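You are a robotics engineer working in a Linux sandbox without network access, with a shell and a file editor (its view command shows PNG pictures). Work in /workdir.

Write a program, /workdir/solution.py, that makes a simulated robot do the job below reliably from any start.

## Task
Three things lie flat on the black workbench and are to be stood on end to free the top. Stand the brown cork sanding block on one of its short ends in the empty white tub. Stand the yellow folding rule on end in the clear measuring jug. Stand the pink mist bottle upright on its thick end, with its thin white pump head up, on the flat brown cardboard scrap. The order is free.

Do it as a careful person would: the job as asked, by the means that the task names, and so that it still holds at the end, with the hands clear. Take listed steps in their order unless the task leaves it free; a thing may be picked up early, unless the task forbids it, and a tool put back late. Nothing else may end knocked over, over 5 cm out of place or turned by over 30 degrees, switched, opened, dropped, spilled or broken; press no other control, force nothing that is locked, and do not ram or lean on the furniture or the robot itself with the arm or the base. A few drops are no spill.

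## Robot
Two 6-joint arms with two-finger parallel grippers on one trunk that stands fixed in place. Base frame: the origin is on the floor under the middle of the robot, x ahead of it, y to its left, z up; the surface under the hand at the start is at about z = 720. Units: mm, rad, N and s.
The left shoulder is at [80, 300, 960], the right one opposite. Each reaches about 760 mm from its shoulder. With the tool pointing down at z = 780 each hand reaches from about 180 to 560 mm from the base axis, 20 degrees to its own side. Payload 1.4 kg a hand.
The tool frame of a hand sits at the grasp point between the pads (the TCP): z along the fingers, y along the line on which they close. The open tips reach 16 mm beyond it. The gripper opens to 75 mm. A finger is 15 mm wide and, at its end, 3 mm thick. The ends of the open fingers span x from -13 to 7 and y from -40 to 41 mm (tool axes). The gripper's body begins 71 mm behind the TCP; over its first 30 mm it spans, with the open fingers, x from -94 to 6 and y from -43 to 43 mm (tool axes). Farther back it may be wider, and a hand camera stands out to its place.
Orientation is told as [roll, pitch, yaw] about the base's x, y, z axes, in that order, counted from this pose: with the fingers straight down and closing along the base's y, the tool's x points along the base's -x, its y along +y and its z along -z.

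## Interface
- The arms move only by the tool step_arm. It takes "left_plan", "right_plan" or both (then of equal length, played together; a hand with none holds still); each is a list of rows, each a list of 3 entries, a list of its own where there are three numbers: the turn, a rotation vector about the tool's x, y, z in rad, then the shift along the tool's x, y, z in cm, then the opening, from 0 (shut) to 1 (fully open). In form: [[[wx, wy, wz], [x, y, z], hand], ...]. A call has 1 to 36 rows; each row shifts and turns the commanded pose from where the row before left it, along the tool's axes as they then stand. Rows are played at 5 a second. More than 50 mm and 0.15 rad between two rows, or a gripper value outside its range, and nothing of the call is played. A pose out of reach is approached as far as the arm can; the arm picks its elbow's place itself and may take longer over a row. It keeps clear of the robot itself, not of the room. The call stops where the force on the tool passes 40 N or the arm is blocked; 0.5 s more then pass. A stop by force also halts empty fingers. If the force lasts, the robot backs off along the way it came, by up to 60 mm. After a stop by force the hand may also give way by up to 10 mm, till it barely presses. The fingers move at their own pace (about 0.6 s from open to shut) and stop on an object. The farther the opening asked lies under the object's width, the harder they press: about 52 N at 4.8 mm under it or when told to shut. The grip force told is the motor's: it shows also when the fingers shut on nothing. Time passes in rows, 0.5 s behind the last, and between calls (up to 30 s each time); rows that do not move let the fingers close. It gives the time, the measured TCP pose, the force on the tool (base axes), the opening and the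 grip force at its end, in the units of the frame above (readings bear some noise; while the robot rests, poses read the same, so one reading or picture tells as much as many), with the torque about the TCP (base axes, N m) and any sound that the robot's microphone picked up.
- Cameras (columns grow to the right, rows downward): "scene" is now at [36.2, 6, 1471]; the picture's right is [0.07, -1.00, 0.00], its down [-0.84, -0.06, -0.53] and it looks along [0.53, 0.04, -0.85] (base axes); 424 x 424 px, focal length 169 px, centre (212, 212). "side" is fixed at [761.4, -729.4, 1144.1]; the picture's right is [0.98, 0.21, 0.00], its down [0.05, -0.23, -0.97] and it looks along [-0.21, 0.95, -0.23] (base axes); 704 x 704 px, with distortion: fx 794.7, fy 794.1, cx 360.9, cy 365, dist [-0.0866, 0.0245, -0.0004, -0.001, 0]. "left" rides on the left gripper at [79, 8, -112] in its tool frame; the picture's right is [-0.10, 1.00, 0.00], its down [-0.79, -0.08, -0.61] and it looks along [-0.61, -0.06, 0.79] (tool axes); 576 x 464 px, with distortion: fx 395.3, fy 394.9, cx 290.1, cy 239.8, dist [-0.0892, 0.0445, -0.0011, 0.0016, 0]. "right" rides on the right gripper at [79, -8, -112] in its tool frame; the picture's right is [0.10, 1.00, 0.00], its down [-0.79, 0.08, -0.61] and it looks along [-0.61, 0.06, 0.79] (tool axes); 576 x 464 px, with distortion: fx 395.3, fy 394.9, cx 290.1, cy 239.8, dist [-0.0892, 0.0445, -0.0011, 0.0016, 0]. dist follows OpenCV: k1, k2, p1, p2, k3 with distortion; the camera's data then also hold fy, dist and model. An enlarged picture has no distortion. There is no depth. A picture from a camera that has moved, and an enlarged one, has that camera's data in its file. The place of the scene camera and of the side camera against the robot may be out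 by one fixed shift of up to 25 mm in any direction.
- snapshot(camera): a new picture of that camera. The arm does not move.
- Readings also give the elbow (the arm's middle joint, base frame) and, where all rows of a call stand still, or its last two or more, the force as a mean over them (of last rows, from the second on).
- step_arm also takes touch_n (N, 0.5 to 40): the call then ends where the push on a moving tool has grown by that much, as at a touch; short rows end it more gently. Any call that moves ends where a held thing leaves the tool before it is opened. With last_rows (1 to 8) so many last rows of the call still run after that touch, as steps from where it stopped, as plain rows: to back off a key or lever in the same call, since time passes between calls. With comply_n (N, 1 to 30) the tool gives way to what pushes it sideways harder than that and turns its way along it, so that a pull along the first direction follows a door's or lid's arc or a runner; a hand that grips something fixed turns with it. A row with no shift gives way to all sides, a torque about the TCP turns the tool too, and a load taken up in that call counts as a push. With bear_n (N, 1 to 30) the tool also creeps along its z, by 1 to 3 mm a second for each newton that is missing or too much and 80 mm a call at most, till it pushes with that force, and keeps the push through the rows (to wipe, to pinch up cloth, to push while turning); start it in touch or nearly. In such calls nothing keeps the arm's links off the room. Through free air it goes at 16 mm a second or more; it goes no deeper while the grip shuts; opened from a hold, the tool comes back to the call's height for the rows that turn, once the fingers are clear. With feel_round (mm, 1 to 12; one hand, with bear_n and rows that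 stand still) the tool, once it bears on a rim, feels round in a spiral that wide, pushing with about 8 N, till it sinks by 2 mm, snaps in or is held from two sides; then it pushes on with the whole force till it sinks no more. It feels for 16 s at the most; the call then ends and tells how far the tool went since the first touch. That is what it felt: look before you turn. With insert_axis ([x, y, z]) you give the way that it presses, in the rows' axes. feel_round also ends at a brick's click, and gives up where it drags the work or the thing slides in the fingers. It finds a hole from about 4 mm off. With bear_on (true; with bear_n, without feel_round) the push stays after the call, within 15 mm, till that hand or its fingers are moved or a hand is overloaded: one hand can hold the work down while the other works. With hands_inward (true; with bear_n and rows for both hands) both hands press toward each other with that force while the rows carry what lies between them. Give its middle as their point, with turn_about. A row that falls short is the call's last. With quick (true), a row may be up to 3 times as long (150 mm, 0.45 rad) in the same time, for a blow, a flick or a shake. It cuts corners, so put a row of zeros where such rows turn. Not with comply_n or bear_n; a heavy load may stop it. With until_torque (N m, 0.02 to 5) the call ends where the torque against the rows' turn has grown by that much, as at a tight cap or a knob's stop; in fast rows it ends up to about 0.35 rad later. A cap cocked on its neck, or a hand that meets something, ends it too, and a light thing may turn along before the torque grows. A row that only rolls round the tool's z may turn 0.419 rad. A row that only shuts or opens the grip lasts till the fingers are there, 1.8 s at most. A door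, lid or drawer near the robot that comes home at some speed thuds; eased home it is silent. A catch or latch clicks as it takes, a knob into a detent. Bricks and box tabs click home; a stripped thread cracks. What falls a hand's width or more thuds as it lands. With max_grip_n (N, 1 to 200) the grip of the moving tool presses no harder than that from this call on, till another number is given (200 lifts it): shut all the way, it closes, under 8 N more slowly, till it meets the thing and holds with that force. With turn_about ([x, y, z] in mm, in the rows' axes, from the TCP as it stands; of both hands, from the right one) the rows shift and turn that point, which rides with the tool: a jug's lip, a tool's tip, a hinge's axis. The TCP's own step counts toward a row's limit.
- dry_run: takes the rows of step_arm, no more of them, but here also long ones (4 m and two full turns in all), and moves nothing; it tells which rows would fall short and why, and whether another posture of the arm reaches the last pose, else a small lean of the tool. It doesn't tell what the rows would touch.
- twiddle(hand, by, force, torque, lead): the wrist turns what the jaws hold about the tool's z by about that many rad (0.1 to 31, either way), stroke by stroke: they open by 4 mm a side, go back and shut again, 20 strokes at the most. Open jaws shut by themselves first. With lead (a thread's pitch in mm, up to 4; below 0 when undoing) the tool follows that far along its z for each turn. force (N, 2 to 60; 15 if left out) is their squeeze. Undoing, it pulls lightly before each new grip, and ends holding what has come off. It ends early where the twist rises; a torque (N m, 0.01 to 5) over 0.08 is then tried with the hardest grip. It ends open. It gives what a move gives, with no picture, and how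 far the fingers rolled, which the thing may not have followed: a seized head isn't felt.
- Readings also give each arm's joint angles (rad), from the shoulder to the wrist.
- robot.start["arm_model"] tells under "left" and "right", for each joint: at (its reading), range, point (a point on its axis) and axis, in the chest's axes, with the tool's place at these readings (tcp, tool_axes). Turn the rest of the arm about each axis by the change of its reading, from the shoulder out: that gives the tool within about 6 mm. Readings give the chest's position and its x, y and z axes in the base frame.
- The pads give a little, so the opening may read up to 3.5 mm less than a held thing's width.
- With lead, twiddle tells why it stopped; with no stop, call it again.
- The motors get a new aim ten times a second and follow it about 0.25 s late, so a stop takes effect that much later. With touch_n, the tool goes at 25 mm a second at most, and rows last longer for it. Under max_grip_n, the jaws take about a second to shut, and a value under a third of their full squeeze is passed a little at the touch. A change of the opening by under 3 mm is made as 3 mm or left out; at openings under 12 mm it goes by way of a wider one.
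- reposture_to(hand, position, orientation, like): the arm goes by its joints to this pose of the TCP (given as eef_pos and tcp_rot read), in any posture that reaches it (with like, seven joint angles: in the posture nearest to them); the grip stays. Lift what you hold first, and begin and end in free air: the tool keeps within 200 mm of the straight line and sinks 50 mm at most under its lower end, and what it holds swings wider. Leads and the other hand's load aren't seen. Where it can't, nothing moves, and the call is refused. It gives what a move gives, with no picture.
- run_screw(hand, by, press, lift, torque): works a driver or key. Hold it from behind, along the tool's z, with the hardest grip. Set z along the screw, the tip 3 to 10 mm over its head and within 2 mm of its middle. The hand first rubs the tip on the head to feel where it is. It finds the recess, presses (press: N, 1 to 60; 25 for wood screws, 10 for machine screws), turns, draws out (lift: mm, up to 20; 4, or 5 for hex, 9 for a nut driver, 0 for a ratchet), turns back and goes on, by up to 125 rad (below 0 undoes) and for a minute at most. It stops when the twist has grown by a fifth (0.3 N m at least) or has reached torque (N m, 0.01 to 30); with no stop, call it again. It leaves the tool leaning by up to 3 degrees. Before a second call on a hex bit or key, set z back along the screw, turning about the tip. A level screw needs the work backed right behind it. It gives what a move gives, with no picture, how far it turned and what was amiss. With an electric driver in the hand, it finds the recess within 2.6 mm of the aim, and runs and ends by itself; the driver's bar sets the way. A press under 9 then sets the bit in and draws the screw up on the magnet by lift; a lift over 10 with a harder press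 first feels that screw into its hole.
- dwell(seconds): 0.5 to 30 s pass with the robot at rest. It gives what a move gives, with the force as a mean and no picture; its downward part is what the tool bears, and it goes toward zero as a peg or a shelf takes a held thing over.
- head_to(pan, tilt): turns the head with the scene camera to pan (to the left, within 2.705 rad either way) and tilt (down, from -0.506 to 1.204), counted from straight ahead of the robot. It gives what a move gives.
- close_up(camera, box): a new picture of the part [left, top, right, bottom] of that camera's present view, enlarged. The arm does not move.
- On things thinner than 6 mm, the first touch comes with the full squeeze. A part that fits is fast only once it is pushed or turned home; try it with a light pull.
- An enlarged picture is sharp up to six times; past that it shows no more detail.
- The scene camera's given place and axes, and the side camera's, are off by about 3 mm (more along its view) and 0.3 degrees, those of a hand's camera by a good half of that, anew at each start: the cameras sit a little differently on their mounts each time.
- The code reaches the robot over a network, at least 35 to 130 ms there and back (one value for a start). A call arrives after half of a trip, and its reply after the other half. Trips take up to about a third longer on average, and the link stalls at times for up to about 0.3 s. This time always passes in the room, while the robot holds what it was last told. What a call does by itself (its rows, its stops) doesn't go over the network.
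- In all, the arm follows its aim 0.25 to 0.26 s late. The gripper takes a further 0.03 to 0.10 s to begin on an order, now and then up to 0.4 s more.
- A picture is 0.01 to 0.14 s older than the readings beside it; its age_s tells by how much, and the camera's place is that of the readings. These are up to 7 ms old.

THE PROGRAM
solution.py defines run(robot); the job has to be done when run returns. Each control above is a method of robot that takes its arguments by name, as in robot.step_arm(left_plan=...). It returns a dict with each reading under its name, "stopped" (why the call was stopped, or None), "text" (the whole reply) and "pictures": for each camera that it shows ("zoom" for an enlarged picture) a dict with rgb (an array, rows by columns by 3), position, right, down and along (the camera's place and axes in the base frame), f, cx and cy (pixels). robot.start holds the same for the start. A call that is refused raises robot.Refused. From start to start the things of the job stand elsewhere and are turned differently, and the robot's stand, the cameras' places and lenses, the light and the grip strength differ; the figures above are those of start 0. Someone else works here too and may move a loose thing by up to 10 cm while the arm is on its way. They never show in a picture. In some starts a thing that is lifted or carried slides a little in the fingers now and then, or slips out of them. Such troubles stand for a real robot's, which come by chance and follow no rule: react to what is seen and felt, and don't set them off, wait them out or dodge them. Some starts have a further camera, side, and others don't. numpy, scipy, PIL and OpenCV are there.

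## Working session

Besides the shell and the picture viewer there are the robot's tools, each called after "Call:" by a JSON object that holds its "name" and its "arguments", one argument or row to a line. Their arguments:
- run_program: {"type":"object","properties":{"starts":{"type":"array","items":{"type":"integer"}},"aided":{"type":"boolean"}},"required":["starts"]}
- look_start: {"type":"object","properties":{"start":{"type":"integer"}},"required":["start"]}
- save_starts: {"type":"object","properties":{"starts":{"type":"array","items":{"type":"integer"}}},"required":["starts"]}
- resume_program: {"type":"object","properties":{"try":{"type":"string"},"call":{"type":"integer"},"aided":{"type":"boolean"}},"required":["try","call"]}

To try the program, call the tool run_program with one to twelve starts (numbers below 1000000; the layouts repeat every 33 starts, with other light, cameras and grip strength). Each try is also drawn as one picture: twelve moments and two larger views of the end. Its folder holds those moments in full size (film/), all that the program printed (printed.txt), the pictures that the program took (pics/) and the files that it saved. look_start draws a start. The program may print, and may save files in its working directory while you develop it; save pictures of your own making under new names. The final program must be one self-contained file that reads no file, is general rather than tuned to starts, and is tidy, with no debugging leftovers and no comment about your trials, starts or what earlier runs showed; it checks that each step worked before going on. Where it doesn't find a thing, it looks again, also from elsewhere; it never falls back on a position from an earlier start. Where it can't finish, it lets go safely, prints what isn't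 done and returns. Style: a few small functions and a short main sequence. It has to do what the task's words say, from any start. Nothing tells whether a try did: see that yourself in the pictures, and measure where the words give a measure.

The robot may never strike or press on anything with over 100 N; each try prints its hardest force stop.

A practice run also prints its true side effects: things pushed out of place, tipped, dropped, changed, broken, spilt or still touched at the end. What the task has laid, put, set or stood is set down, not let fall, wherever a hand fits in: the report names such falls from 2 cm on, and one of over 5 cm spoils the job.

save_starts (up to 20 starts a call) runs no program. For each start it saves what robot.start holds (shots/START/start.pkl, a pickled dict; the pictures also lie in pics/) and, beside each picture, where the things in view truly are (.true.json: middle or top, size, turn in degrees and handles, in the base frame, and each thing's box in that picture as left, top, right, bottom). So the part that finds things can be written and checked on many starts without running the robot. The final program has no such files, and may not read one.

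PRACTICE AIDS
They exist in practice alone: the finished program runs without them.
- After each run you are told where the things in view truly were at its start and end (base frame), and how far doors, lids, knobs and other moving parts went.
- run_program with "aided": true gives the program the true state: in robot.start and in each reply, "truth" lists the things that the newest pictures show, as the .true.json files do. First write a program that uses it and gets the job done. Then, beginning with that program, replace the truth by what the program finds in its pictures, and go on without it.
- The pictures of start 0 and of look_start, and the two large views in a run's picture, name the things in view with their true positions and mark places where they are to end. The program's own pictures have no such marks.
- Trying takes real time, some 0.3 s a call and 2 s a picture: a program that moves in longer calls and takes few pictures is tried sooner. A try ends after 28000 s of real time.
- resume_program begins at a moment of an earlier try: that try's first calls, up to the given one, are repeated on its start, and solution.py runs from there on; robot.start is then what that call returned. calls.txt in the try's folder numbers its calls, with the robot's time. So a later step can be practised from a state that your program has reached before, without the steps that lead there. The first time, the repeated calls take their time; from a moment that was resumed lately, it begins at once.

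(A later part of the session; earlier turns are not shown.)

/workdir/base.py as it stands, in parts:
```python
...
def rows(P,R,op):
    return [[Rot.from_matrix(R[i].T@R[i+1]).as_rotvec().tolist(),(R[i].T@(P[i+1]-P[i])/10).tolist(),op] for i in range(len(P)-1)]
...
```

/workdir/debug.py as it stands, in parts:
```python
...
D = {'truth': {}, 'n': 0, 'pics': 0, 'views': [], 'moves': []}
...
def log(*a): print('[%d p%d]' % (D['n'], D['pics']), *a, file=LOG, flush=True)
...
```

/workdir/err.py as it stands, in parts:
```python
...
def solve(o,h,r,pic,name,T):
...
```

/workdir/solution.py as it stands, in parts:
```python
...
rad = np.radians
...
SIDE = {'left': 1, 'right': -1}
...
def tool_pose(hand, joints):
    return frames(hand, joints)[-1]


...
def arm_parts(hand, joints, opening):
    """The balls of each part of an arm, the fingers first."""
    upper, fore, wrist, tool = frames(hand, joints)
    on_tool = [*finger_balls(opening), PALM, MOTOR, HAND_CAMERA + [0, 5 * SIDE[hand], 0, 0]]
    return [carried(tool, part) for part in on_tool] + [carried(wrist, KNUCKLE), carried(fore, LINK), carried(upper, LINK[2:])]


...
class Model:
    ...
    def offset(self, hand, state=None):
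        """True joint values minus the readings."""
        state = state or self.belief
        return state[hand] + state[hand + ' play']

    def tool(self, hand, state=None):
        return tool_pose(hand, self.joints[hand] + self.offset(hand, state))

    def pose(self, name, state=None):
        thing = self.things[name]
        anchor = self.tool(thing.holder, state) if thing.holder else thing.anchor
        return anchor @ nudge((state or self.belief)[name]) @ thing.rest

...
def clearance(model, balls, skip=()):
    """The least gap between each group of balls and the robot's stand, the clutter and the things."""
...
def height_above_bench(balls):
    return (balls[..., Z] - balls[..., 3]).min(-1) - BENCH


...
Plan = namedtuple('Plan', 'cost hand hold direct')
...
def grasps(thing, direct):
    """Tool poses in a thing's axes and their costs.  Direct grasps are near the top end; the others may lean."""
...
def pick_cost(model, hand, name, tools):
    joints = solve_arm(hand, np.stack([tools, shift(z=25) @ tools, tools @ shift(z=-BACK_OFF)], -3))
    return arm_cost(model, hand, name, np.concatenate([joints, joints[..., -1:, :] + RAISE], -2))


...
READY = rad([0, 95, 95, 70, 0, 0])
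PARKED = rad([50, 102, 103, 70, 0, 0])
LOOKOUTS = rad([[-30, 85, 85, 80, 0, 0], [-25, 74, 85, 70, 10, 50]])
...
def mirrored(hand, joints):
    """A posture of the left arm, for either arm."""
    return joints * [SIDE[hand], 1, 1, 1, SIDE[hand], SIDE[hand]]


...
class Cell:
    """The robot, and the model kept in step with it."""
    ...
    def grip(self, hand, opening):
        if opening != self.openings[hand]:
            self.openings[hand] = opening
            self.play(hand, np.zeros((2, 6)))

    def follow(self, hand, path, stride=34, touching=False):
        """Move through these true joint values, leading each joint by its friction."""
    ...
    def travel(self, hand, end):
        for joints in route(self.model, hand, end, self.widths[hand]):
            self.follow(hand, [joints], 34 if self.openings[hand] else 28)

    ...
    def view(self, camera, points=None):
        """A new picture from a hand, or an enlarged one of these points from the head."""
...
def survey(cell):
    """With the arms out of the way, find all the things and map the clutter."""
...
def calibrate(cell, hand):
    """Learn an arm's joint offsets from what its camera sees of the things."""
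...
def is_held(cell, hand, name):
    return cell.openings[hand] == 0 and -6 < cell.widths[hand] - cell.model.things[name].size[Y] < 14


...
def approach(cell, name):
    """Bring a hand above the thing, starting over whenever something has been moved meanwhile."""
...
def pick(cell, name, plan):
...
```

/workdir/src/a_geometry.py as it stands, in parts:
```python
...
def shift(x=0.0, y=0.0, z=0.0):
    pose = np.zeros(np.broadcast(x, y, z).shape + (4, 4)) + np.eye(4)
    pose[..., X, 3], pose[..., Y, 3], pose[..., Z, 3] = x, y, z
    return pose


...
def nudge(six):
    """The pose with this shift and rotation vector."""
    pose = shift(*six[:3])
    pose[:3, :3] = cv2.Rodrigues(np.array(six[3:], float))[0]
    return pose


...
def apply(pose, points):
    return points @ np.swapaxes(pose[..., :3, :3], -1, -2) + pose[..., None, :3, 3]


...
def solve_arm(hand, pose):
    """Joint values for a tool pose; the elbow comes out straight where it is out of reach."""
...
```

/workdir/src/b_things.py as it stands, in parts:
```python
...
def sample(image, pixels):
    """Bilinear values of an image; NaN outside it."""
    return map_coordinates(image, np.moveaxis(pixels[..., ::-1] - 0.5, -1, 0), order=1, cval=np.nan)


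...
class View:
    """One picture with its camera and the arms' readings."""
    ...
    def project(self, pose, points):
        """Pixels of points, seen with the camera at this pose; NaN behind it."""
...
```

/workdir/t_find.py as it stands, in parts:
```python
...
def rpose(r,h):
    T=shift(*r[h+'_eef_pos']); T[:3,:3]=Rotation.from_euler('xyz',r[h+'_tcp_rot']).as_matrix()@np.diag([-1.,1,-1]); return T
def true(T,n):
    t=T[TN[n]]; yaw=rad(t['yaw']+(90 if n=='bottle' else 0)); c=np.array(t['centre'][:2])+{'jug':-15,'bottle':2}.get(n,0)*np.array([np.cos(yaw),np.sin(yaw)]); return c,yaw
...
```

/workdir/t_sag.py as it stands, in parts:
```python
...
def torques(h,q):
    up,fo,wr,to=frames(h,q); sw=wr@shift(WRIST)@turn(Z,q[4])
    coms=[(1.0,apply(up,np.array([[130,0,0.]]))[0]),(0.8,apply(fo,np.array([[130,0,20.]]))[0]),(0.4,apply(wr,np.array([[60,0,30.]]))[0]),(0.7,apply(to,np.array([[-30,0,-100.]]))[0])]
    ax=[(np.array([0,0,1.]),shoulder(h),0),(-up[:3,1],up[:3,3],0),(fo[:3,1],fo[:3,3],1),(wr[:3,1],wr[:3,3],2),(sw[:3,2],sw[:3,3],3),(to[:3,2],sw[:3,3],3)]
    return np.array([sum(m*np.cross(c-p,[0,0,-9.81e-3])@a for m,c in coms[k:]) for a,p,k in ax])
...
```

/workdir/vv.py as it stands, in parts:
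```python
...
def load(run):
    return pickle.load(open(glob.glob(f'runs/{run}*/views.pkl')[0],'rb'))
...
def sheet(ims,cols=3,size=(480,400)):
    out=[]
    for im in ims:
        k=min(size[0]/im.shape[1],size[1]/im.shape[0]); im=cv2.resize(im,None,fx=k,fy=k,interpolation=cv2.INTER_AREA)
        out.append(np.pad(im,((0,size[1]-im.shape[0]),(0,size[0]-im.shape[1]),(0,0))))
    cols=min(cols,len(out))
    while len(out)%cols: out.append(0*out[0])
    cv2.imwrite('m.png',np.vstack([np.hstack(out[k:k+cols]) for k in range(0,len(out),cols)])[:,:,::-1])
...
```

```bash
cd /workdir && cat > probe_err.py <<'E'

def _run(robot):
    cell = Cell(robot); model = cell.model; out = []; pics = []
    for hand in SIDE:
        cell.follow(hand, [READY, mirrored(hand, PARKED)])
    survey(cell)
    for hand in SIDE:
        for post in (PARKED, LOOKOUTS[0]):
            cell.travel(hand, mirrored(hand, post))
            a = cell.view(hand); cell.grip(hand, 0); b = cell.view(hand); cell.grip(hand, 75)
            pics.append((hand, a.picture, b.picture, a.joints, b.joints, a.openings, b.openings))
        calibrate(cell, hand)
    pickle.dump(pics, open('fingers.pkl', 'wb'))
    for hand in ['right']:
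        holds, cost = grasps(model.things['bottle'], False)
        cost = cost + pick_cost(model, hand, 'bottle', model.pose('bottle') @ holds) + np.abs(holds[:, 0, 3]) / 10 + 5 * (1 + holds[:, 2, 2])
        plan = Plan(0, hand, holds[cost.argmin()], False)
        globals()['plan_pick'] = lambda m, n: plan
        approach(cell, 'bottle'); pick(cell, 'bottle', plan)
        rng = np.random.default_rng(1); k = 0
        while k < 48:
            q = rad(rng.uniform([-5, 25, 30, -30, -50, -105], [55, 90, 120, 80, 50, 105]))
            T = tool_pose(hand, q)
            balls = np.concatenate(arm_parts(hand, q, 40), -2)
            if not (300 < T[0, 3] < 760 and 830 < T[2, 3] < 1000 and -300 < T[1, 3] < 250 and T[2, 2] < 0.1) or min(clearance(model, np.vstack([balls, [*T[:3, 3], 90]]), ['bottle']), height_above_bench(balls)) < 30: continue
            try: cell.travel(hand, q)
            except Setback as e:
                print(e)
                if not is_held(cell, hand, 'bottle'): break
                continue
            k += 1
            out.append((hand, dict(D['reply'], pictures=None), model.offset(hand).copy(), np.linalg.solve(model.tool(hand), model.pose('bottle'))))
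        pickle.dump(out, open('out.pkl', 'wb'))
E
cat src/*.py debug.py probe_err.py > solution.py; python -c "
import json,glob
print([t for t in json.load(open(glob.glob('shots/0/pics/*scene.true.json')[0])).get('things',[]) if 'mist' in t['name']])" 2>&1 | cut -c1-700
```

```text
[{'name': 'mist bottle', 'centre': [350.0, -54.0, 737.0], 'size': [35.0, 35.0, 108.0], 'yaw': 0.0, 'tilt': 90, 'foot_top_z': [720.0, 755.0], 'box': [218, 235, 241, 245]}, {'name': 'mist button', 'centre': [350.0, -136.0, 737.0], 'handles': [[350.0, -142.0, 737.0]], 'moves': 'slides', 'axis': [0.0, 1.0, 0.0], 'now': -0.0, 'shut_open': [0.0, 5.0]}]
```

Call:
{"name": "run_program", "arguments": {
  "starts": [5,9,6,17],
  "aided": true
}}

```text
start 5: the program ran to its end; ended at 339 s after 115 calls; force stops 0; side effects: mist bottle is still touched; picture: runs/012_start5/film.png
truly, at the start (base frame, mm): sanding block middle [480.0, 63.0, 735.0], turned 93.0 degrees; small tub middle [661.0, -40.0, 770.0], turned -110.0 degrees; folding rule middle [604.0, 428.0, 737.0], turned 157.0 degrees; measuring jug middle [654.0, 253.0, 792.0], turned 88.0 degrees; mist bottle middle [400.0, -4.0, 737.0], turned 0.0 degrees; cardboard scrap middle [457.0, 282.0, 722.0], turned 156.0 degrees; lid middle [495.0, -390.0, 768.0], turned -90.0 degrees; waxing sponge middle [500.0, -290.0, 735.0]; body butter jar middle [495.0, -390.0, 745.0], turned -90.0 degrees; tin of wax middle [505.0, -180.0, 740.0], turned -90.0 degrees; lid middle [495.0, -500.0, 864.0], turned -90.0 degrees; hair spray can middle [495.0, -500.0, 797.0], turned -90.0 degrees; comb middle [585.0, -290.0, 722.0], turned -85.0 degrees; mist button middle [400.0, -86.0, 737.0], slid to -0.0 (shut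 0.0, open 5.0); pump head middle [400.0, -18.0, 737.0], turned 0.0 degrees; lid middle [585.0, -515.0, 794.0], turned -90.0 degrees
truly, at the end (base frame, mm): sanding block middle [480.0, 63.0, 735.0], turned 93.0 degrees; small tub middle [661.0, -40.0, 770.0], turned -110.0 degrees; folding rule middle [604.0, 428.0, 737.0], turned 157.0 degrees; measuring jug middle [654.0, 253.0, 792.0], turned 88.0 degrees; mist bottle middle [370.0, 35.0, 891.0], turned -2.0 degrees; cardboard scrap middle [457.0, 282.0, 722.0], turned 156.0 degrees; pump head middle [372.0, 24.0, 882.0], turned -2.0 degrees; mist button middle [381.0, -26.0, 837.0], slid to -0.0 (shut 0.0, open 5.0); tin of wax middle [505.0, -180.0, 740.0], turned -90.0 degrees; waxing sponge middle [500.0, -290.0, 735.0]; spray cleaner trigger middle [675.0, -200.0, 900.0], turned to -0.0 degrees (shut 0.0, open 20.0); spray cleaner middle [680.0, -230.0, 832.0], turned -80.0 degrees
truly, parts that move: mist button slides from 0 (shut) to 5 (open) mm: -0 at the start, -0 to -0 on the way, -0 at the end; spray cleaner trigger turns from 0 (shut) to 20 (open) degrees: -0 at the start, -0 to -0 on the way, -0 at the end

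start 9: the program ran to its end; ended at 372 s after 125 calls; force stops 0; side effects: mist bottle is still touched; picture: runs/012_start9/film.png
truly, at the start (base frame, mm): sanding block middle [564.0, 57.0, 735.0], turned 103.0 degrees; small tub middle [565.0, -91.0, 770.0], turned 152.0 degrees; folding rule middle [550.0, 328.0, 737.0], turned -37.0 degrees; measuring jug middle [788.0, 34.0, 792.0], turned 78.0 degrees; mist bottle middle [400.0, -54.0, 737.0], turned 0.0 degrees; cardboard scrap middle [440.0, 119.0, 722.0], turned -18.0 degrees; waxing sponge middle [500.0, -340.0, 735.0]; tin of wax middle [505.0, -230.0, 740.0], turned -90.0 degrees; lid middle [495.0, -440.0, 768.0], turned -90.0 degrees; mist button middle [400.0, -136.0, 737.0], slid to -0.0 (shut 0.0, open 5.0); body butter jar middle [495.0, -440.0, 745.0], turned -90.0 degrees; pump head middle [400.0, -68.0, 737.0], turned 0.0 degrees; comb middle [585.0, -340.0, 722.0], turned -85.0 degrees; lid middle [495.0, -550.0, 864.0], turned -90.0 degrees; spray cleaner trigger middle [675.0, -250.0, 900.0], turned to -0.0 degrees (shut 0.0, open 20.0); hair spray can middle [495.0, -550.0, 797.0], turned -90.0 degrees
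truly, at the end (base frame, mm): sanding block middle [564.0, 57.0, 735.0], turned 103.0 degrees; small tub middle [565.0, -91.0, 770.0], turned 152.0 degrees; folding rule middle [550.0, 328.0, 737.0], turned -37.0 degrees; measuring jug middle [788.0, 34.0, 792.0], turned 78.0 degrees; mist bottle middle [477.0, -197.0, 989.0], turned -33.0 degrees; cardboard scrap middle [440.0, 119.0, 722.0], turned -18.0 degrees; pump head middle [471.0, -209.0, 985.0], turned -33.0 degrees; mist button middle [441.0, -268.0, 968.0], slid to -0.0 (shut 0.0, open 5.0); spray cleaner trigger middle [675.0, -250.0, 900.0], turned to -0.0 degrees (shut 0.0, open 20.0); tin of wax middle [505.0, -230.0, 740.0], turned -90.0 degrees; spray cleaner middle [680.0, -280.0, 832.0], turned -80.0 degrees; waxing sponge middle [500.0, -340.0, 735.0]; comb middle [585.0, -340.0, 722.0], turned -85.0 degrees; lid middle [495.0, -440.0, 768.0], turned -90.0 degrees; body butter jar middle [495.0, -440.0, 745.0], turned -90.0 degrees; lid middle [495.0, -550.0, 864.0], turned -90.0 degrees
truly, parts that move: mist button slides from 0 (shut) to 5 (open) mm: -0 at the start, -0 to -0 on the way, -0 at the end; spray cleaner trigger turns from 0 (shut) to 20 (open) degrees: -0 at the start, -0 to -0 on the way, -0 at the end

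start 6: the program ran to its end; ended at 353 s after 116 calls; force stops 0; side effects: mist bottle is still touched; picture: runs/012_start6/film.png
truly, at the start (base frame, mm): sanding block middle [641.0, 99.0, 735.0], turned 90.0 degrees; small tub middle [670.0, -104.0, 770.0], turned -36.0 degrees; folding rule middle [602.0, 367.0, 737.0], turned -66.0 degrees; measuring jug middle [783.0, 133.0, 792.0], turned 4.0 degrees; mist bottle middle [400.0, -54.0, 737.0], turned 0.0 degrees; cardboard scrap middle [476.0, 189.0, 722.0], turned 41.0 degrees; waxing sponge middle [500.0, -340.0, 735.0]; tin of wax middle [505.0, -230.0, 740.0], turned -90.0 degrees; lid middle [495.0, -440.0, 768.0], turned -90.0 degrees; mist button middle [400.0, -136.0, 737.0], slid to -0.0 (shut 0.0, open 5.0); body butter jar middle [495.0, -440.0, 745.0], turned -90.0 degrees; pump head middle [400.0, -68.0, 737.0], turned 0.0 degrees; comb middle [585.0, -340.0, 722.0], turned -85.0 degrees; lid middle [495.0, -550.0, 864.0], turned -90.0 degrees; hair spray can middle [495.0, -550.0, 797.0], turned -90.0 degrees; spray cleaner trigger middle [675.0, -250.0, 900.0], turned to -0.0 degrees (shut 0.0, open 20.0)
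truly, at the end (base frame, mm): sanding block middle [641.0, 99.0, 735.0], turned 90.0 degrees; small tub middle [670.0, -104.0, 770.0], turned -36.0 degrees; folding rule middle [602.0, 367.0, 737.0], turned -66.0 degrees; measuring jug middle [783.0, 133.0, 792.0], turned 4.0 degrees; mist bottle middle [347.0, -203.0, 860.0], turned -26.0 degrees; cardboard scrap middle [476.0, 189.0, 722.0], turned 41.0 degrees; pump head middle [341.0, -212.0, 852.0], turned -26.0 degrees; tin of wax middle [505.0, -230.0, 740.0], turned -90.0 degrees; waxing sponge middle [500.0, -340.0, 735.0]; lid middle [495.0, -440.0, 768.0], turned -90.0 degrees; body butter jar middle [495.0, -440.0, 745.0], turned -90.0 degrees; comb middle [585.0, -340.0, 722.0], turned -85.0 degrees; spray cleaner trigger middle [675.0, -250.0, 900.0], turned to -0.0 degrees (shut 0.0, open 20.0); spray cleaner middle [680.0, -280.0, 832.0], turned -80.0 degrees; hair spray can middle [495.0, -550.0, 797.0], turned -90.0 degrees; small scrubbing brush middle [495.0, 743.0, 737.0], turned 2.0 degrees
truly, parts that move: mist button slides from 0 (shut) to 5 (open) mm: -0 at the start, -0 to -0 on the way, -0 at the end; spray cleaner trigger turns from 0 (shut) to 20 (open) degrees: -0 at the start, -0 to -0 on the way, -0 at the end

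start 17: the program ran to its end; ended at 79 s after 56 calls; force stops 0; side effects: none; picture: runs/012_start17/film.png
truly, at the start (base frame, mm): sanding block middle [535.0, -26.0, 735.0], turned -17.0 degrees; small tub middle [747.0, -144.0, 770.0], turned 0.0 degrees; folding rule middle [646.0, 103.0, 737.0], turned 93.0 degrees; measuring jug middle [780.0, 47.0, 792.0], turned 129.0 degrees; mist bottle middle [400.0, -104.0, 737.0], turned 0.0 degrees; cardboard scrap middle [486.0, 186.0, 722.0], turned 112.0 degrees; tin of wax middle [505.0, -280.0, 740.0], turned -90.0 degrees; mist button middle [400.0, -186.0, 737.0], slid to -0.0 (shut 0.0, open 5.0); waxing sponge middle [500.0, -390.0, 735.0]; pump head middle [400.0, -118.0, 737.0], turned 0.0 degrees; lid middle [495.0, -490.0, 768.0], turned -90.0 degrees; body butter jar middle [495.0, -490.0, 745.0], turned -90.0 degrees; comb middle [585.0, -390.0, 722.0], turned -85.0 degrees; spray cleaner trigger middle [675.0, -300.0, 900.0], turned to -0.0 degrees (shut 0.0, open 20.0); spray cleaner middle [680.0, -330.0, 832.0], turned -80.0 degrees; lid middle [495.0, -600.0, 864.0], turned -90.0 degrees
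truly, at the end (base frame, mm): sanding block middle [535.0, -26.0, 735.0], turned -17.0 degrees; small tub middle [747.0, -144.0, 770.0], turned 0.0 degrees; folding rule middle [646.0, 103.0, 737.0], turned 93.0 degrees; measuring jug middle [780.0, 47.0, 792.0], turned 129.0 degrees; mist bottle middle [432.0, -43.0, 737.0], turned -11.0 degrees; cardboard scrap middle [486.0, 186.0, 722.0], turned 112.0 degrees; pump head middle [429.0, -57.0, 737.0], turned -11.0 degrees; mist button middle [416.0, -124.0, 737.0], slid to -0.0 (shut 0.0, open 5.0); tin of wax middle [505.0, -280.0, 740.0], turned -90.0 degrees; waxing sponge middle [500.0, -390.0, 735.0]; spray cleaner trigger middle [675.0, -300.0, 900.0], turned to -0.0 degrees (shut 0.0, open 20.0); spray cleaner middle [680.0, -330.0, 832.0], turned -80.0 degrees; comb middle [585.0, -390.0, 722.0], turned -85.0 degrees; small scrubbing brush middle [495.0, 693.0, 737.0], turned 2.0 degrees; sponge middle [495.0, 772.0, 736.0]
truly, parts that move: mist button slides from 0 (shut) to 5 (open) mm: -0 at the start, -0 to -0 on the way, -0 at the end; spray cleaner trigger turns from 0 (shut) to 20 (open) degrees: -0 at the start, -0 to -0 on the way, -0 at the end
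the right arm was stopped: stopped in row 6 (right hand): the held thing left the tool; the commanded pose is now the measured one
```

```bash
cd /workdir && cat > t_err.py <<'E'
from t_find import *
from scipy.optimize import least_squares
obs_,_,_=None,None,None
exec(open('t_sag.py').read().split('obs=[]')[0].split('import lil_matrix')[1])
DATA={}
for s in (5,9,6):
    O=pickle.load(open(f'runs/012_start{s}/out.pkl','rb')); rows=[]
    for h,r,off,ih in O:
        T={t['name']:t for t in r['truth']}
        if 'mist button' not in T or 'mist bottle' not in T: continue
        P=rpose(r,h); q=solve_arm(h,P); c=np.array(T['mist bottle']['centre']); b=np.array(T['mist button']['centre'])
        rows.append((q,P,c,b,torques(h,q)))
    DATA[s]=(rows,ih); print(s,len(rows),ih[:3,3].round(1),np.degrees(off).round(1))
    def fit(name,n,model,sig):
        def res(x):
            H=nudge(np.r_[x[:3],rad(x[3:6])])@ih; out=[]
            for q,P,c,b,t in rows:
                W=model(x[6:],q,P,t)@H
                out.append(np.r_[apply(W,np.array([[-2,0,0.]]))[0]-c,apply(W,np.array([[-84,0,0.]]))[0]-b])
            return np.r_[np.ravel(out),x[:6]/[2,1,2,.5,2,.5],x[6:]/sig]
        r=least_squares(res,np.zeros(6+n)); e=r.fun[:6*len(rows)].reshape(-1,6)
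        print('  %-12s rms c %s axis %.2f deg'%(name,np.sqrt((e[:,:3]**2).mean(0)).round(1),np.degrees(np.sqrt(((e[:,3:]-e[:,:3])**2).sum(1).mean())/82)),'hand',r.x[:6].round(1),'x',r.x[6:].round(1))
        return e
    fit('none',0,lambda x,q,P,t:P,1)
    fit('tool',6,lambda x,q,P,t:P@nudge(np.r_[x[:3],rad(x[3:])]),4)
    fit('joints',6,lambda x,q,P,t:tool_pose('right',q+rad(x)),3)
    def m2(x,q,P,t):
        W=tool_pose('right',q+rad(x[:6])); W[:3,3]=P[:3,3]+x[6]*(W[:3,3]-P[:3,3])+x[7:10]; return W
    fit('rot only',10,m2,3)
    fit('joints+sag',12,lambda x,q,P,t:tool_pose('right',q+rad(x[:6]+x[6:]*t)),3)
    fit('joints+shift',12,lambda x,q,P,t:shift(*x[6:9])@tool_pose('right',q+rad(x[:6]))@shift(*x[9:]),np.r_[[3]*6,[10]*6])
    fit('joints+gain',12,lambda x,q,P,t:tool_pose('right',q+rad(x[:6]+x[6:]*(q-rad([25,55,75,25,0,0])))),3)
E
python t_err.py
```

```text
5 48 [-1.2 -2.2  4.8] [ 0.1  0.8  0.4 -1.1  0.6 -0.7]
  none         rms c [2.6 2.3 2.4] axis 1.19 deg hand [ 0.2  2.7 -5.5 -0.  -1.6 -1.1] x []
  tool         rms c [2.6 2.3 2.4] axis 1.18 deg hand [-0.   0.2 -1.1 -0.  -0.3 -0. ] x [ 0.2  2.6 -4.4 -0.  -1.3 -1.3]
  joints       rms c [1.  1.  1.2] axis 0.79 deg hand [ 0.8  1.5 -5.1 -0.  -1.1 -0.3] x [ 0.2  0.6  1.1 -1.5  0.6 -0.7]
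  rot only     rms c [0.9 0.9 0.9] axis 0.69 deg hand [ 0.7  1.7 -4.5 -0.  -1.  -0.3] x [-0.1  0.1  0.5 -1.6  0.6 -0.8  1.  -4.2  0.4  0.4]
  joints+sag   rms c [0.9 1.  0.8] axis 0.70 deg hand [ 0.9  1.5 -3.5 -0.  -1.  -0.3] x [ 0.2  1.8  1.2 -1.8  0.7 -0.7  0.   0.1  0.   0.3  1.3  2.6]
  joints+shift rms c [0.9 0.9 0.9] axis 0.69 deg hand [ 0.   0.  -0.2 -0.  -1.1 -0. ] x [-0.1  0.1  0.5 -1.6  0.6 -1.2 -4.2  0.4  0.4  0.6  2.  -4.4]
  joints+gain  rms c [0.9 1.  0.9] axis 0.74 deg hand [ 0.7  1.6 -4.2 -0.  -1.1 -0.3] x [ 0.2  0.9  1.5 -1.7  0.7 -0.7 -0.1  0.3 -0.3 -0.1 -0.2 -0.1]
9 48 [-2.1 -0.6  1.8] [-0.8  0.1  1.3  0.7  1.6  3.8]
  none         rms c [5.9 9.3 7.9] axis 1.83 deg hand [7.1 1.1 2.8 0.  0.2 5.2] x []
  tool         rms c [5.9 9.2 7.9] axis 1.79 deg hand [1.4 0.  0.6 0.  0.  0.1] x [5.7 0.6 2.2 0.  0.2 5.5]
  joints       rms c [2.  2.8 1.3] axis 0.76 deg hand [ 2.5  0.8  1.6 -0.  -0.8 -0. ] x [-1.8 -1.3 -1.   2.2  1.9  4.1]
  rot only     rms c [1.  1.1 0.9] axis 0.61 deg hand [ 3.   0.   0.1 -0.  -0.9  0.1] x [-0.7 -0.2  0.3  2.1  1.8  4.5  1.1 11.3 -2.6 -1.1]
  joints+sag   rms c [1.4 2.8 0.9] axis 0.78 deg hand [ 2.8  0.4  3.  -0.  -0.8  0. ] x [-1.8 -1.3 -1.9  1.7  1.9  4.   0.  -0.   0.2  1.3  0.2 -1.1]
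  joints+shift rms c [1.  1.1 0.9] axis 0.64 deg hand [ 0.1  0.   0.  -0.  -1.   0.1] x [-0.8 -0.2  0.4  2.3  2.   4.5 11.3 -2.6 -1.2  2.9  0.5  0. ]
  joints+gain  rms c [1.8 2.1 1.2] axis 0.82 deg hand [ 2.5  0.4  2.  -0.  -0.9  0. ] x [-1.5 -1.2 -1.3  2.8  1.8  4.1 -0.9 -0.5 -0.2 -0.8 -0.2  0.1]
6 0 [-0.4  1.5  3.2] [-0.1  2.   2.5 -1.1  0.7  2.4]
  none         rms c [nan nan nan] axis nan deg hand [0. 0. 0. 0. 0. 0.] x []
  tool         rms c [nan nan nan] axis nan deg hand [0. 0. 0. 0. 0. 0.] x [0. 0. 0. 0. 0. 0.]
  joints       rms c [nan nan nan] axis nan deg hand [0. 0. 0. 0. 0. 0.] x [0. 0. 0. 0. 0. 0.]
  rot only     rms c [nan nan nan] axis nan deg hand [0. 0. 0. 0. 0. 0.] x [0. 0. 0. 0. 0. 0. 0. 0. 0. 0.]
  joints+sag   rms c [nan nan nan] axis nan deg hand [0. 0. 0. 0. 0. 0.] x [0. 0. 0. 0. 0. 0. 0. 0. 0. 0. 0. 0.]
  joints+shift rms c [nan nan nan] axis nan deg hand [0. 0. 0. 0. 0. 0.] x [0. 0. 0. 0. 0. 0. 0. 0. 0. 0. 0. 0.]
  joints+gain  rms c [nan nan nan] axis nan deg hand [0. 0. 0. 0. 0. 0.] x [0. 0. 0. 0. 0. 0. 0. 0. 0. 0. 0. 0.]/workdir/t_err.py:22: RuntimeWarning: Mean of empty slice.
  print('  %-12s rms c %s axis %.2f deg'%(name,np.sqrt((e[:,:3]**2).mean(0)).round(1),np.degrees(np.sqrt(((e[:,3:]-e[:,:3])**2).sum(1).mean())/82)),'hand',r.x[:6].round(1),'x',r.x[6:].round(1))
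numpy/_core/_methods.py:136: RuntimeWarning: invalid value encountered in divide
  ret = um.true_divide(
numpy/_core/_methods.py:144: RuntimeWarning: invalid value encountered in scalar divide
  ret = ret.dtype.type(ret / rcount)
```

```bash
cd /workdir && cat > t_err2.py <<'E'
from t_find import *
from scipy.optimize import least_squares
exec(open('t_sag.py').read().split('obs=[]')[0].split('import lil_matrix')[1])
for s in (5,9,6):
    O=pickle.load(open(f'runs/012_start{s}/out.pkl','rb')); rows=[]
    st,_=pickle.load(open(f'runs/012_start{s}/moves.pkl','rb')); q0=solve_arm('right',rpose(st,'right'))
    for h,r,off,ih in O:
        T={t['name']:t for t in r['truth']}
        if 'mist bottle' not in T: continue
        P=rpose(r,h); q=solve_arm(h,P); c=np.array(T['mist bottle']['centre']); b=np.array(T['mist button']['centre']) if 'mist button' in T else None
        rows.append((q,P,c,b,torques(h,q)))
    print(s,len(rows),np.degrees(q0).round(1)); t0=torques('right',q0)
    def fit(name,n,model,sig):
        def res(x):
            H=nudge(np.r_[x[:3],rad(x[3:6])])@ih; out=[]
            for q,P,c,b,t in rows:
                W=model(x[6:],q,P,t)@H
                out.append(np.r_[apply(W,np.array([[-2,0,0.]]))[0]-c,apply(W,np.array([[-84,0,0.]]))[0]-b if b is not None else np.zeros(3)])
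            return np.r_[np.ravel(out),x[:6]/[3,1,3,.5,2,.5],x[6:]/sig]
        r=least_squares(res,np.zeros(6+n)); e=r.fun[:6*len(rows)].reshape(-1,6)
        print('  %-12s rms c %s'%(name,np.sqrt((e[:,:3]**2).mean(0)).round(2)),'hand',r.x[:6].round(1),'x',r.x[6:].round(2))
        return r.x[6:],e
    def pin(d,d0=None): return shift(*(tool_pose('right',q0)-tool_pose('right',q0+(d if d0 is None else d0)))[:3,3])
    fit('pinned',6,lambda x,q,P,t:pin(rad(x))@tool_pose('right',q+rad(x)),3)
    x,e=fit('pinned+shift',9,lambda x,q,P,t:shift(*x[6:])@pin(rad(x[:6]))@tool_pose('right',q+rad(x[:6])),np.r_[[3]*6,[10]*3])
    fit('p+s+sag',15,lambda x,q,P,t:shift(*x[6:9])@pin(rad(x[:6]))@tool_pose('right',q+rad(x[:6]+x[9:]*(t-t0))),np.r_[[3]*6,[10]*3,[1]*6])
E
python t_err2.py
```

```text
5 48 [-0.3 63.1 79.4 73.8 -0.3 -0.2]
  pinned       rms c [1.   0.94 0.91] hand [ 1.   2.2 -3.6 -0.  -1.2  0.2] x [-0.01 -0.11  0.31 -1.34  0.63 -1.39]
  pinned+shift rms c [0.9  0.87 0.86] hand [ 0.7  1.7 -4.5 -0.  -1.1 -0.3] x [-0.11  0.11  0.49 -1.56  0.61 -0.81 -0.21  0.87 -1.81]
  p+s+sag      rms c [0.78 0.81 0.78] hand [ 0.7  1.5 -3.7 -0.  -1.  -0.3] x [-0.12  0.86  0.79 -1.6   0.63 -0.84  0.08  1.47 -1.07  0.    0.09  0.03  0.37  0.37  0.55]
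9 48 [-0.3 63.2 79.5 73.5 -0.3 -0.4]
  pinned       rms c [1.11 1.2  0.87] hand [ 3.3  1.9  0.9 -0.  -1.1  1.5] x [-0.74 -0.43  0.12  2.47  2.    3.05]
  pinned+shift rms c [0.99 1.12 0.88] hand [ 3.   0.4  0.  -0.  -1.   0. ] x [-0.82 -0.18  0.38  2.32  1.97  4.55 -0.44  1.96 -1.36]
  p+s+sag      rms c [0.88 1.03 0.78] hand [ 3.2  0.3  1.4 -0.  -0.9  0.1] x [-0.87  0.39  0.65  2.03  2.02  4.47  0.24  2.22 -0.04 -0.    0.06  0.07  0.59  0.99 -0.03]
6 48 [-0.2 63.1 79.6 73.7 -0.3 -0.3]
  pinned       rms c [1.45 1.2  1.25] hand [ 1.7 -1.2 -1.5  0.   0.1 -0. ] x [ 0.04 -0.63  0.44 -0.91  0.98  1.34]
  pinned+shift rms c [1.21 1.11 1.14] hand [ 1.4 -0.  -2.5 -0.   0.1 -0. ] x [-0.07 -0.33  0.58 -1.08  0.83 -0.19 -0.55 -0.93 -2.08]
  p+s+sag      rms c [0.99 1.1  1.13] hand [ 1.4 -0.  -1.6 -0.   0.1 -0. ] x [-0.12  0.25  0.72 -1.22  0.79 -0.32 -0.16 -0.95 -1.53  0.    0.06  0.09  0.4   0.07 -0.16]
```

```bash
cd /workdir && cat > t_sag3.py <<'E'
from t_find import *
from scipy.optimize import least_squares
obs,arms,picks=pickle.load(open('sag.pkl','rb'))
q0=rad([0,63.1,79.5,73.7,0,0]); X_=[]
for (run,h),a in arms.items():
    O=[o for o in obs if o[0]==a]; ks=sorted({o[1] for o in O})
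    def res(x):
        d=rad(x[:6]); pin=shift(*(tool_pose(h,q0)-tool_pose(h,q0+d))[:3,3]); out=[]
        for _,k,_,n,q,t,b,cen,_ in O:
            P=pin@tool_pose(h,q+d)@shift(*x[6:].reshape(-1,3)[ks.index(k)])@picks[k]
            out.append(P[:3,3]+(-2 if n=='bottle' else 0)*P[:3,0]-cen)
        return np.r_[np.ravel(out),x[:6]/[1,1,1,2.5,2.5,3],x[6:]/3]
    r=least_squares(res,np.zeros(6+3*len(ks)),loss='soft_l1'); e=r.fun[:3*len(O)]
    print(run[9:],h,len(O),'rms %.2f'%np.sqrt((e**2).mean()),r.x[:6].round(1)); X_.append(r.x[:6])
print(np.mean(X_,0).round(2),np.std(X_,0).round(2))
E
python t_sag3.py
cat > t_fing.py <<'E'
from vv import *
ims=[]
for s in (5,9,6,17):
    for h,a,b,ja,jb,oa,ob in pickle.load(open(f'runs/012_start{s}/fingers.pkl','rb'))[1::2]:
        d=np.abs(cv2.GaussianBlur(a['rgb'].astype(np.float32)-b['rgb'],(0,0),1)).sum(-1)
        ims+=[b['rgb'][100:400,130:450].copy(),cv2.cvtColor(np.clip(d*6,0,255).astype(np.uint8),cv2.COLOR_GRAY2RGB)[100:400,130:450].copy()]
sheet(ims,4,(320,300))
E
python t_fing.py
```

```text
start32 right 12 rms 0.79 [ 0.6 -0.  -0.1  1.2 -1.6  0.7]
start32 left 4 rms 0.32 [-0.  -0.7 -1.1  0.3  0.4 -0.5]
start5 left 18 rms 0.90 [-0.  -0.1 -0.6 -2.1  0.1  0.2]
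start5 right 3 rms 0.26 [ 0.2  0.3  0.1  0.1 -0.1  0.8]
start9 left 15 rms 0.89 [-0.1 -0.2 -0.8  0.9  0.4  1.2]
start9 right 3 rms 0.48 [-0.7 -0.1  0.2  3.   1.6  2.9]
start13 left 12 rms 0.89 [-0.  -0.2 -0.4 -1.3 -0.4 -0.9]
start13 right 8 rms 0.81 [-0.1 -0.  -0.5  2.5  0.5  3.3]
start17 left 11 rms 1.38 [-0.1  0.1  0.9  2.4 -1.5  2.9]
start17 right 8 rms 0.94 [-0.1 -0.8 -1.3 -0.5 -0.4  3.1]
start18 right 16 rms 0.62 [-0.4 -0.5 -0.5  2.8  1.   3.2]
start18 left 8 rms 0.76 [ 0.4 -0.3 -0.3 -1.5 -2.3 -1.3]
start20 right 12 rms 0.67 [ 0.4 -0.3 -0.5 -1.3 -1.   1.3]
start22 right 7 rms 0.60 [ 0.4  0.1 -0.2  1.5 -1.   2.6]
start22 left 17 rms 0.98 [ 0.6 -0.3 -0.1  0.3 -2.5  1.6]
start6 left 7 rms 1.32 [ 0.3 -0.3 -0.4  3.6 -2.1 -0.6]
start6 right 6 rms 1.08 [ 0.  -0.   0.4 -0.4  0.3  4.2]
[ 0.08 -0.2  -0.31  0.68 -0.5   1.44] [0.33 0.27 0.51 1.71 1.16 1.64]
```

View /workdir/m.png

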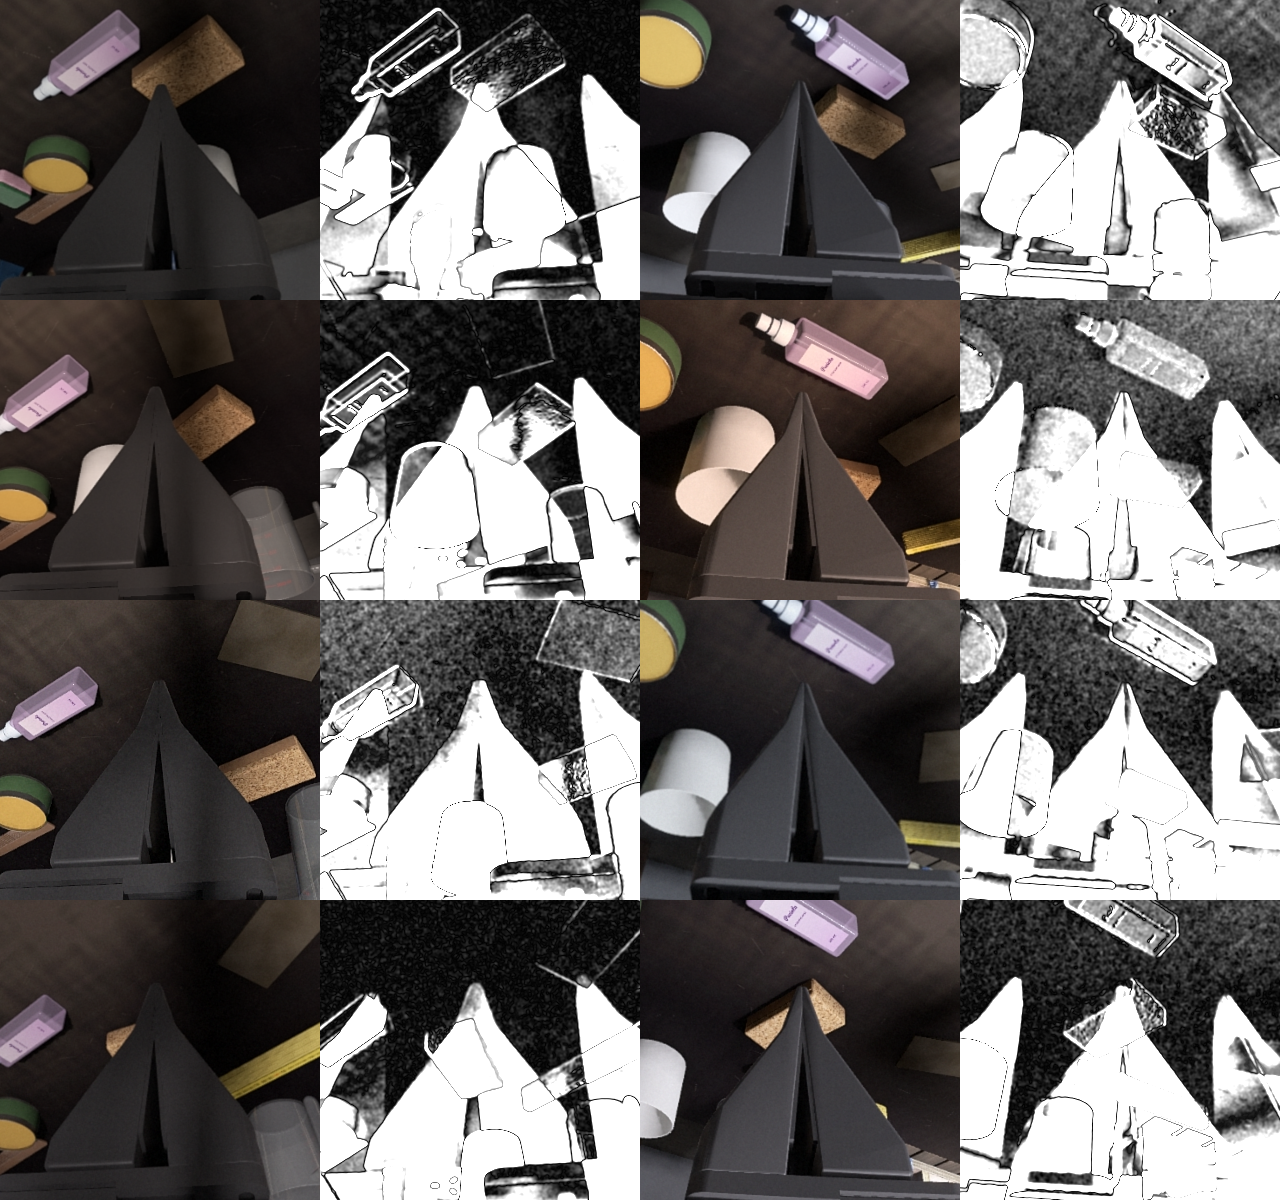

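```bash
cd /workdir && cat > t_fing.py <<'E'
from vv import *
ims=[]
for s in (5,9,6,17):
    for k,(h,a,b,ja,jb,oa,ob) in enumerate(pickle.load(open(f'runs/012_start{s}/fingers.pkl','rb'))):
        v=View(h,b,1,jb,ob); T=tool_pose(h,jb[h]); res=[]
        ys=np.arange(-8,8.01,0.1)
        for z in (-20,-30,-40,-50):
            pts=np.stack(np.broadcast_arrays(8.,ys[:,None],z+np.linspace(-4,4,9)),-1)
            prof=np.log(sample(v.light,v.project(v.pose,apply(T,pts.reshape(-1,3)))).reshape(len(ys),-1).mean(1)+5)
            w=np.clip((prof.max()+prof.min())/2-prof,0,None)**0.3
            res.append((ys@w/w.sum(),(w>0).sum()*0.1,np.ptp(prof)))
        print(s,h,k%2,' | '.join('%5.2f w%.1f c%.2f'%r for r in res))
        if k%2:
            im=np.clip(b['rgb']*2.5,0,255).astype(np.uint8)
            for z in (16,0,-20,-30,-40,-50):
                u=v.project(v.pose,apply(T,np.array([[8. if z<0 else 5,0,z]])))[0]; cv2.circle(im,(int(u[0]),int(u[1])),1,(0,255,0),-1)
            ims.append(im[170:400,220:360].copy())
sheet(ims,8,(180,300))
E
python t_fing.py
```

```text
5 left 0 -0.18 w13.7 c0.46 |  1.37 w1.7 c1.17 |  1.57 w2.3 c1.42 |  1.64 w3.2 c1.89
5 left 1  5.12 w2.9 c0.36 |  0.40 w1.3 c0.86 |  0.45 w2.2 c1.33 |  0.58 w3.1 c1.61
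5 right 0 -0.21 w14.6 c0.20 | -0.96 w1.4 c0.60 | -1.39 w1.8 c1.05 | -1.82 w2.0 c1.38
5 right 1 -0.33 w5.3 c0.82 | -1.66 w3.0 c1.54 | -2.14 w2.7 c2.20 | -2.28 w3.8 c2.29
9 left 0 -1.38 w9.6 c0.65 | -1.09 w2.6 c1.25 | -1.17 w2.5 c1.66 | -1.01 w3.1 c2.26
9 left 1  2.44 w6.7 c0.19 | -1.16 w1.2 c0.73 | -1.09 w2.1 c1.35 | -0.96 w3.0 c1.58
9 right 0 -0.68 w15.1 c0.40 |  0.71 w1.1 c0.51 |  0.61 w1.6 c1.42 |  0.39 w2.4 c1.60
9 right 1  1.99 w4.2 c1.05 | -0.03 w3.0 c0.74 | -0.91 w1.5 c1.97 | -0.97 w2.6 c2.40
6 left 0 -1.07 w10.9 c0.73 |  0.72 w1.8 c1.64 |  0.89 w2.6 c1.94 |  1.22 w3.0 c2.19
6 left 1 -1.62 w1.9 c0.21 |  1.17 w1.2 c1.38 |  1.32 w2.3 c1.36 |  1.56 w3.1 c1.66
6 right 0 -0.04 w1.4 c0.24 | -0.10 w1.3 c1.07 | -0.40 w2.0 c1.34 | -0.73 w2.4 c1.59
6 right 1 -0.37 w6.0 c0.70 |  1.25 w1.4 c1.63 |  1.20 w2.3 c2.28 |  1.13 w3.3 c2.36
17 left 0 -1.78 w5.4 c0.64 | -1.82 w1.9 c1.33 | -1.68 w2.4 c1.71 | -1.56 w2.9 c2.28
17 left 1  7.66 w0.9 c0.66 | -1.46 w1.2 c1.06 | -1.43 w2.2 c1.48 | -1.34 w3.1 c1.70
17 right 0  0.53 w14.5 c0.28 |  1.09 w1.1 c0.71 |  0.95 w1.9 c1.22 |  0.58 w2.4 c1.56
17 right 1  0.93 w10.3 c1.12 |  0.88 w2.7 c1.22 |  0.33 w2.0 c2.27 |  0.30 w3.0 c2.43
```

View /workdir/m.png

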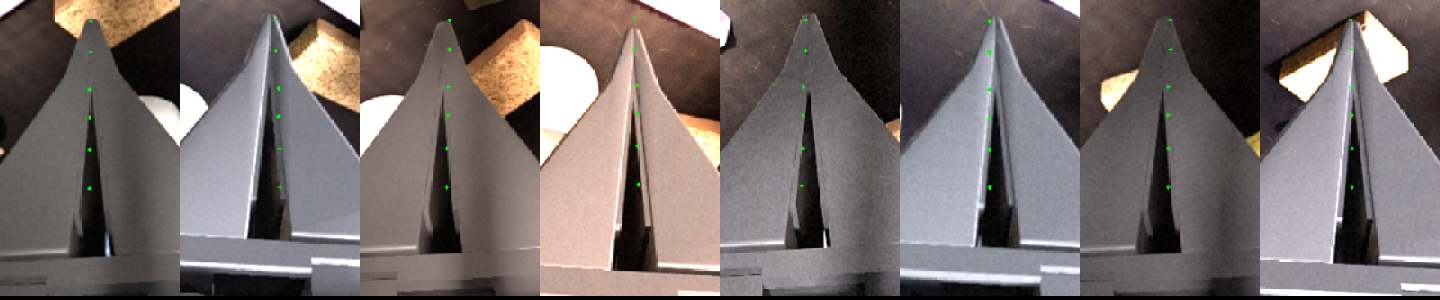

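```bash
cd /workdir && cat > t_fing2.py <<'E'
from vv import *
for s in (5,6):
    for k,(h,a,b,ja,jb,oa,ob) in enumerate(pickle.load(open(f'runs/012_start{s}/fingers.pkl','rb'))):
        for p,j,o in ((a,ja,oa),(b,jb,ob)):
            v=View(h,p,1,j,o); M=np.linalg.solve(tool_pose(h,j[h]),v.pose)
            print(s,h,k%2,M[:3,3].round(2),np.degrees(Rotation.from_matrix(M[:3,:3]).as_rotvec()).round(2),o[h],p.get('age_s'),np.degrees(j[h]).round(2))
print(a.keys())
st,M=pickle.load(open('runs/012_start5/moves.pkl','rb')); print({k:v for k,v in M[5][1].items() if k!='text'}); print(M[5][1]['text'][:900])
E
python t_fing2.py
```

```text
5 left 0 [  80.07    8.39 -112.64] [-28.53 -31.54  91.79] 75.0 0.027 [ 49.96 100.82 102.84  70.51  -0.17   0.55]
5 left 0 [  79.75    8.   -112.56] [-28.62 -31.45  91.76] 0.0 0.047 [ 49.98 100.8  102.73  70.6   -0.41   0.95]
5 left 1 [  79.27    6.97 -112.75] [-28.52 -31.32  91.9 ] 74.7 0.018 [-30.65  84.96  84.83  80.34   0.88  -0.45]
5 left 1 [  79.5     7.12 -112.78] [-28.54 -31.39  91.88] 0.0 0.044 [-30.87  84.77  84.53  80.68   1.06  -0.49]
5 right 0 [  77.7    -7.63 -112.23] [-30.62 -27.67  81.16] 75.0 0.035 [-49.9  101.32 102.99  70.34  -0.52   0.01]
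5 right 0 [  78.01   -7.56 -112.31] [-30.64 -27.68  81.16] 0.0 0.034 [-49.9  100.94 102.92  70.83  -0.52   0.01]
5 right 1 [  78.52   -8.67 -112.78] [-30.62 -27.83  81.12] 74.7 0.025 [30.   84.88 85.62 79.57  0.41 -0.02]
5 right 1 [  78.83   -8.81 -112.51] [-30.72 -27.79  81.14] 0.0 0.018 [30.3  84.9  85.6  79.62  0.27  0.1 ]
6 left 0 [  78.16    7.91 -112.29] [-28.4  -31.34  91.73] 74.9 0.039 [ 50.32 101.96 103.11  70.46  -0.85   0.5 ]
6 left 0 [  78.11    8.03 -112.47] [-28.35 -31.47  91.74] 0.0 0.026 [ 50.26 101.95 103.16  70.52  -0.83   0.44]
6 left 1 [  78.82    8.66 -112.71] [-28.43 -31.49  91.73] 74.5 0.043 [-29.99  84.8   85.33  79.79   0.44  -0.59]
6 left 1 [  78.89    8.56 -113.14] [-28.42 -31.41  91.75] 0.0 0.024 [-29.93  84.81  85.32  79.81   0.34  -0.3 ]
6 right 0 [  79.56   -8.15 -112.96] [-30.53 -27.84  81.09] 74.9 0.029 [-50.39 101.12 102.81  70.61   0.3   -0.57]
6 right 0 [  80.08   -8.37 -113.07] [-30.65 -27.75  81.03] 0.0 0.02 [-50.26 100.81 102.55  70.67   0.08  -0.62]
6 right 1 [  79.71   -6.81 -112.77] [-30.54 -27.75  81.02] 74.9 0.04 [29.8  84.09 85.08 79.73 -0.65  0.12]
6 right 1 [  79.26   -6.77 -113.08] [-30.44 -27.74  81.08] 0.0 0.024 [30.14 84.1  85.19 79.64 -0.9   0.22]
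dict_keys(['position', 'right', 'down', 'along', 'f', 'cx', 'cy', 'fy', 'dist', 'model', 'age_s', 'rgb'])
{'stopped': None, 'time': 18.7, 'left_eef_pos': [313.1, 152.6, 979.3], 'left_tcp_rot': [0.014, -0.171, -0.527], 'left_force': [-2.8, 3.1, -1.5], 'left_moment': [-0.04, -0.03, -0.09], 'left_width': 74.7, 'left_grip_force': 0.0, 'left_joint angles': [0.536, 0.087, 0.0, 1.721, 1.162, 1.587, 0.007], 'left_elbow': [97.0, 277.9, 1223.0], 'right_eef_pos': [224.1, -495.7, 974.9], 'right_tcp_rot': [0.009, -0.347, -0.878], 'right_force': [1.5, -1.1, 0.7], 'right_moment': [-0.01, -0.02, -0.03], 'right_width': 75.0, 'right_grip_force': 0.0, 'right_joint angles': [-0.878, -0.22, 0.0, 2.037, 0.976, 1.562, -0.002], 'right_elbow': [36.1, -270.9, 1218.0], "left joints allow a turn about the tool's z of": [2.094, -2.094], 'chest position': [0.1, 0.2, 959.8], 'chest axes': [[1.0, 0.0, 0.0], [0.0, 1.0, 0.0], [0.0, 0.0, 1.0]], 'head pan, tilt': [0.204, 0.997]}
time: 18.7
left_eef_pos: [313.1, 152.6, 979.3]
left_tcp_rot: [0.014, -0.171, -0.527]
left_force: [-2.8, 3.1, -1.5]
left_moment: [-0.04, -0.03, -0.09]
left_width: 74.7
left_grip_force: 0.0
left_joint angles: [0.536, 0.087, 0.0, 1.721, 1.162, 1.587, 0.007]
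left_elbow: [97.0, 277.9, 1223.0]
right_eef_pos: [224.1, -495.7, 974.9]
right_tcp_rot: [0.009, -0.347, -0.878]
right_force: [1.5, -1.1, 0.7]
right_moment: [-0.01, -0.02, -0.03]
right_width: 75.0
right_grip_force: 0.0
right_joint angles: [-0.878, -0.22, 0.0, 2.037, 0.976, 1.562, -0.002]
right_elbow: [36.1, -270.9, 1218.0]
left joints allow a turn about the tool's z of: [2.094, -2.094]
chest position: [0.1, 0.2, 959.8]
chest axes: [[1.0, 0.0, 0.0], [0.0, 1.0, 0.0], [0.0, 0.0, 1.0]]
head pan, tilt: [0.204, 0.997]
```

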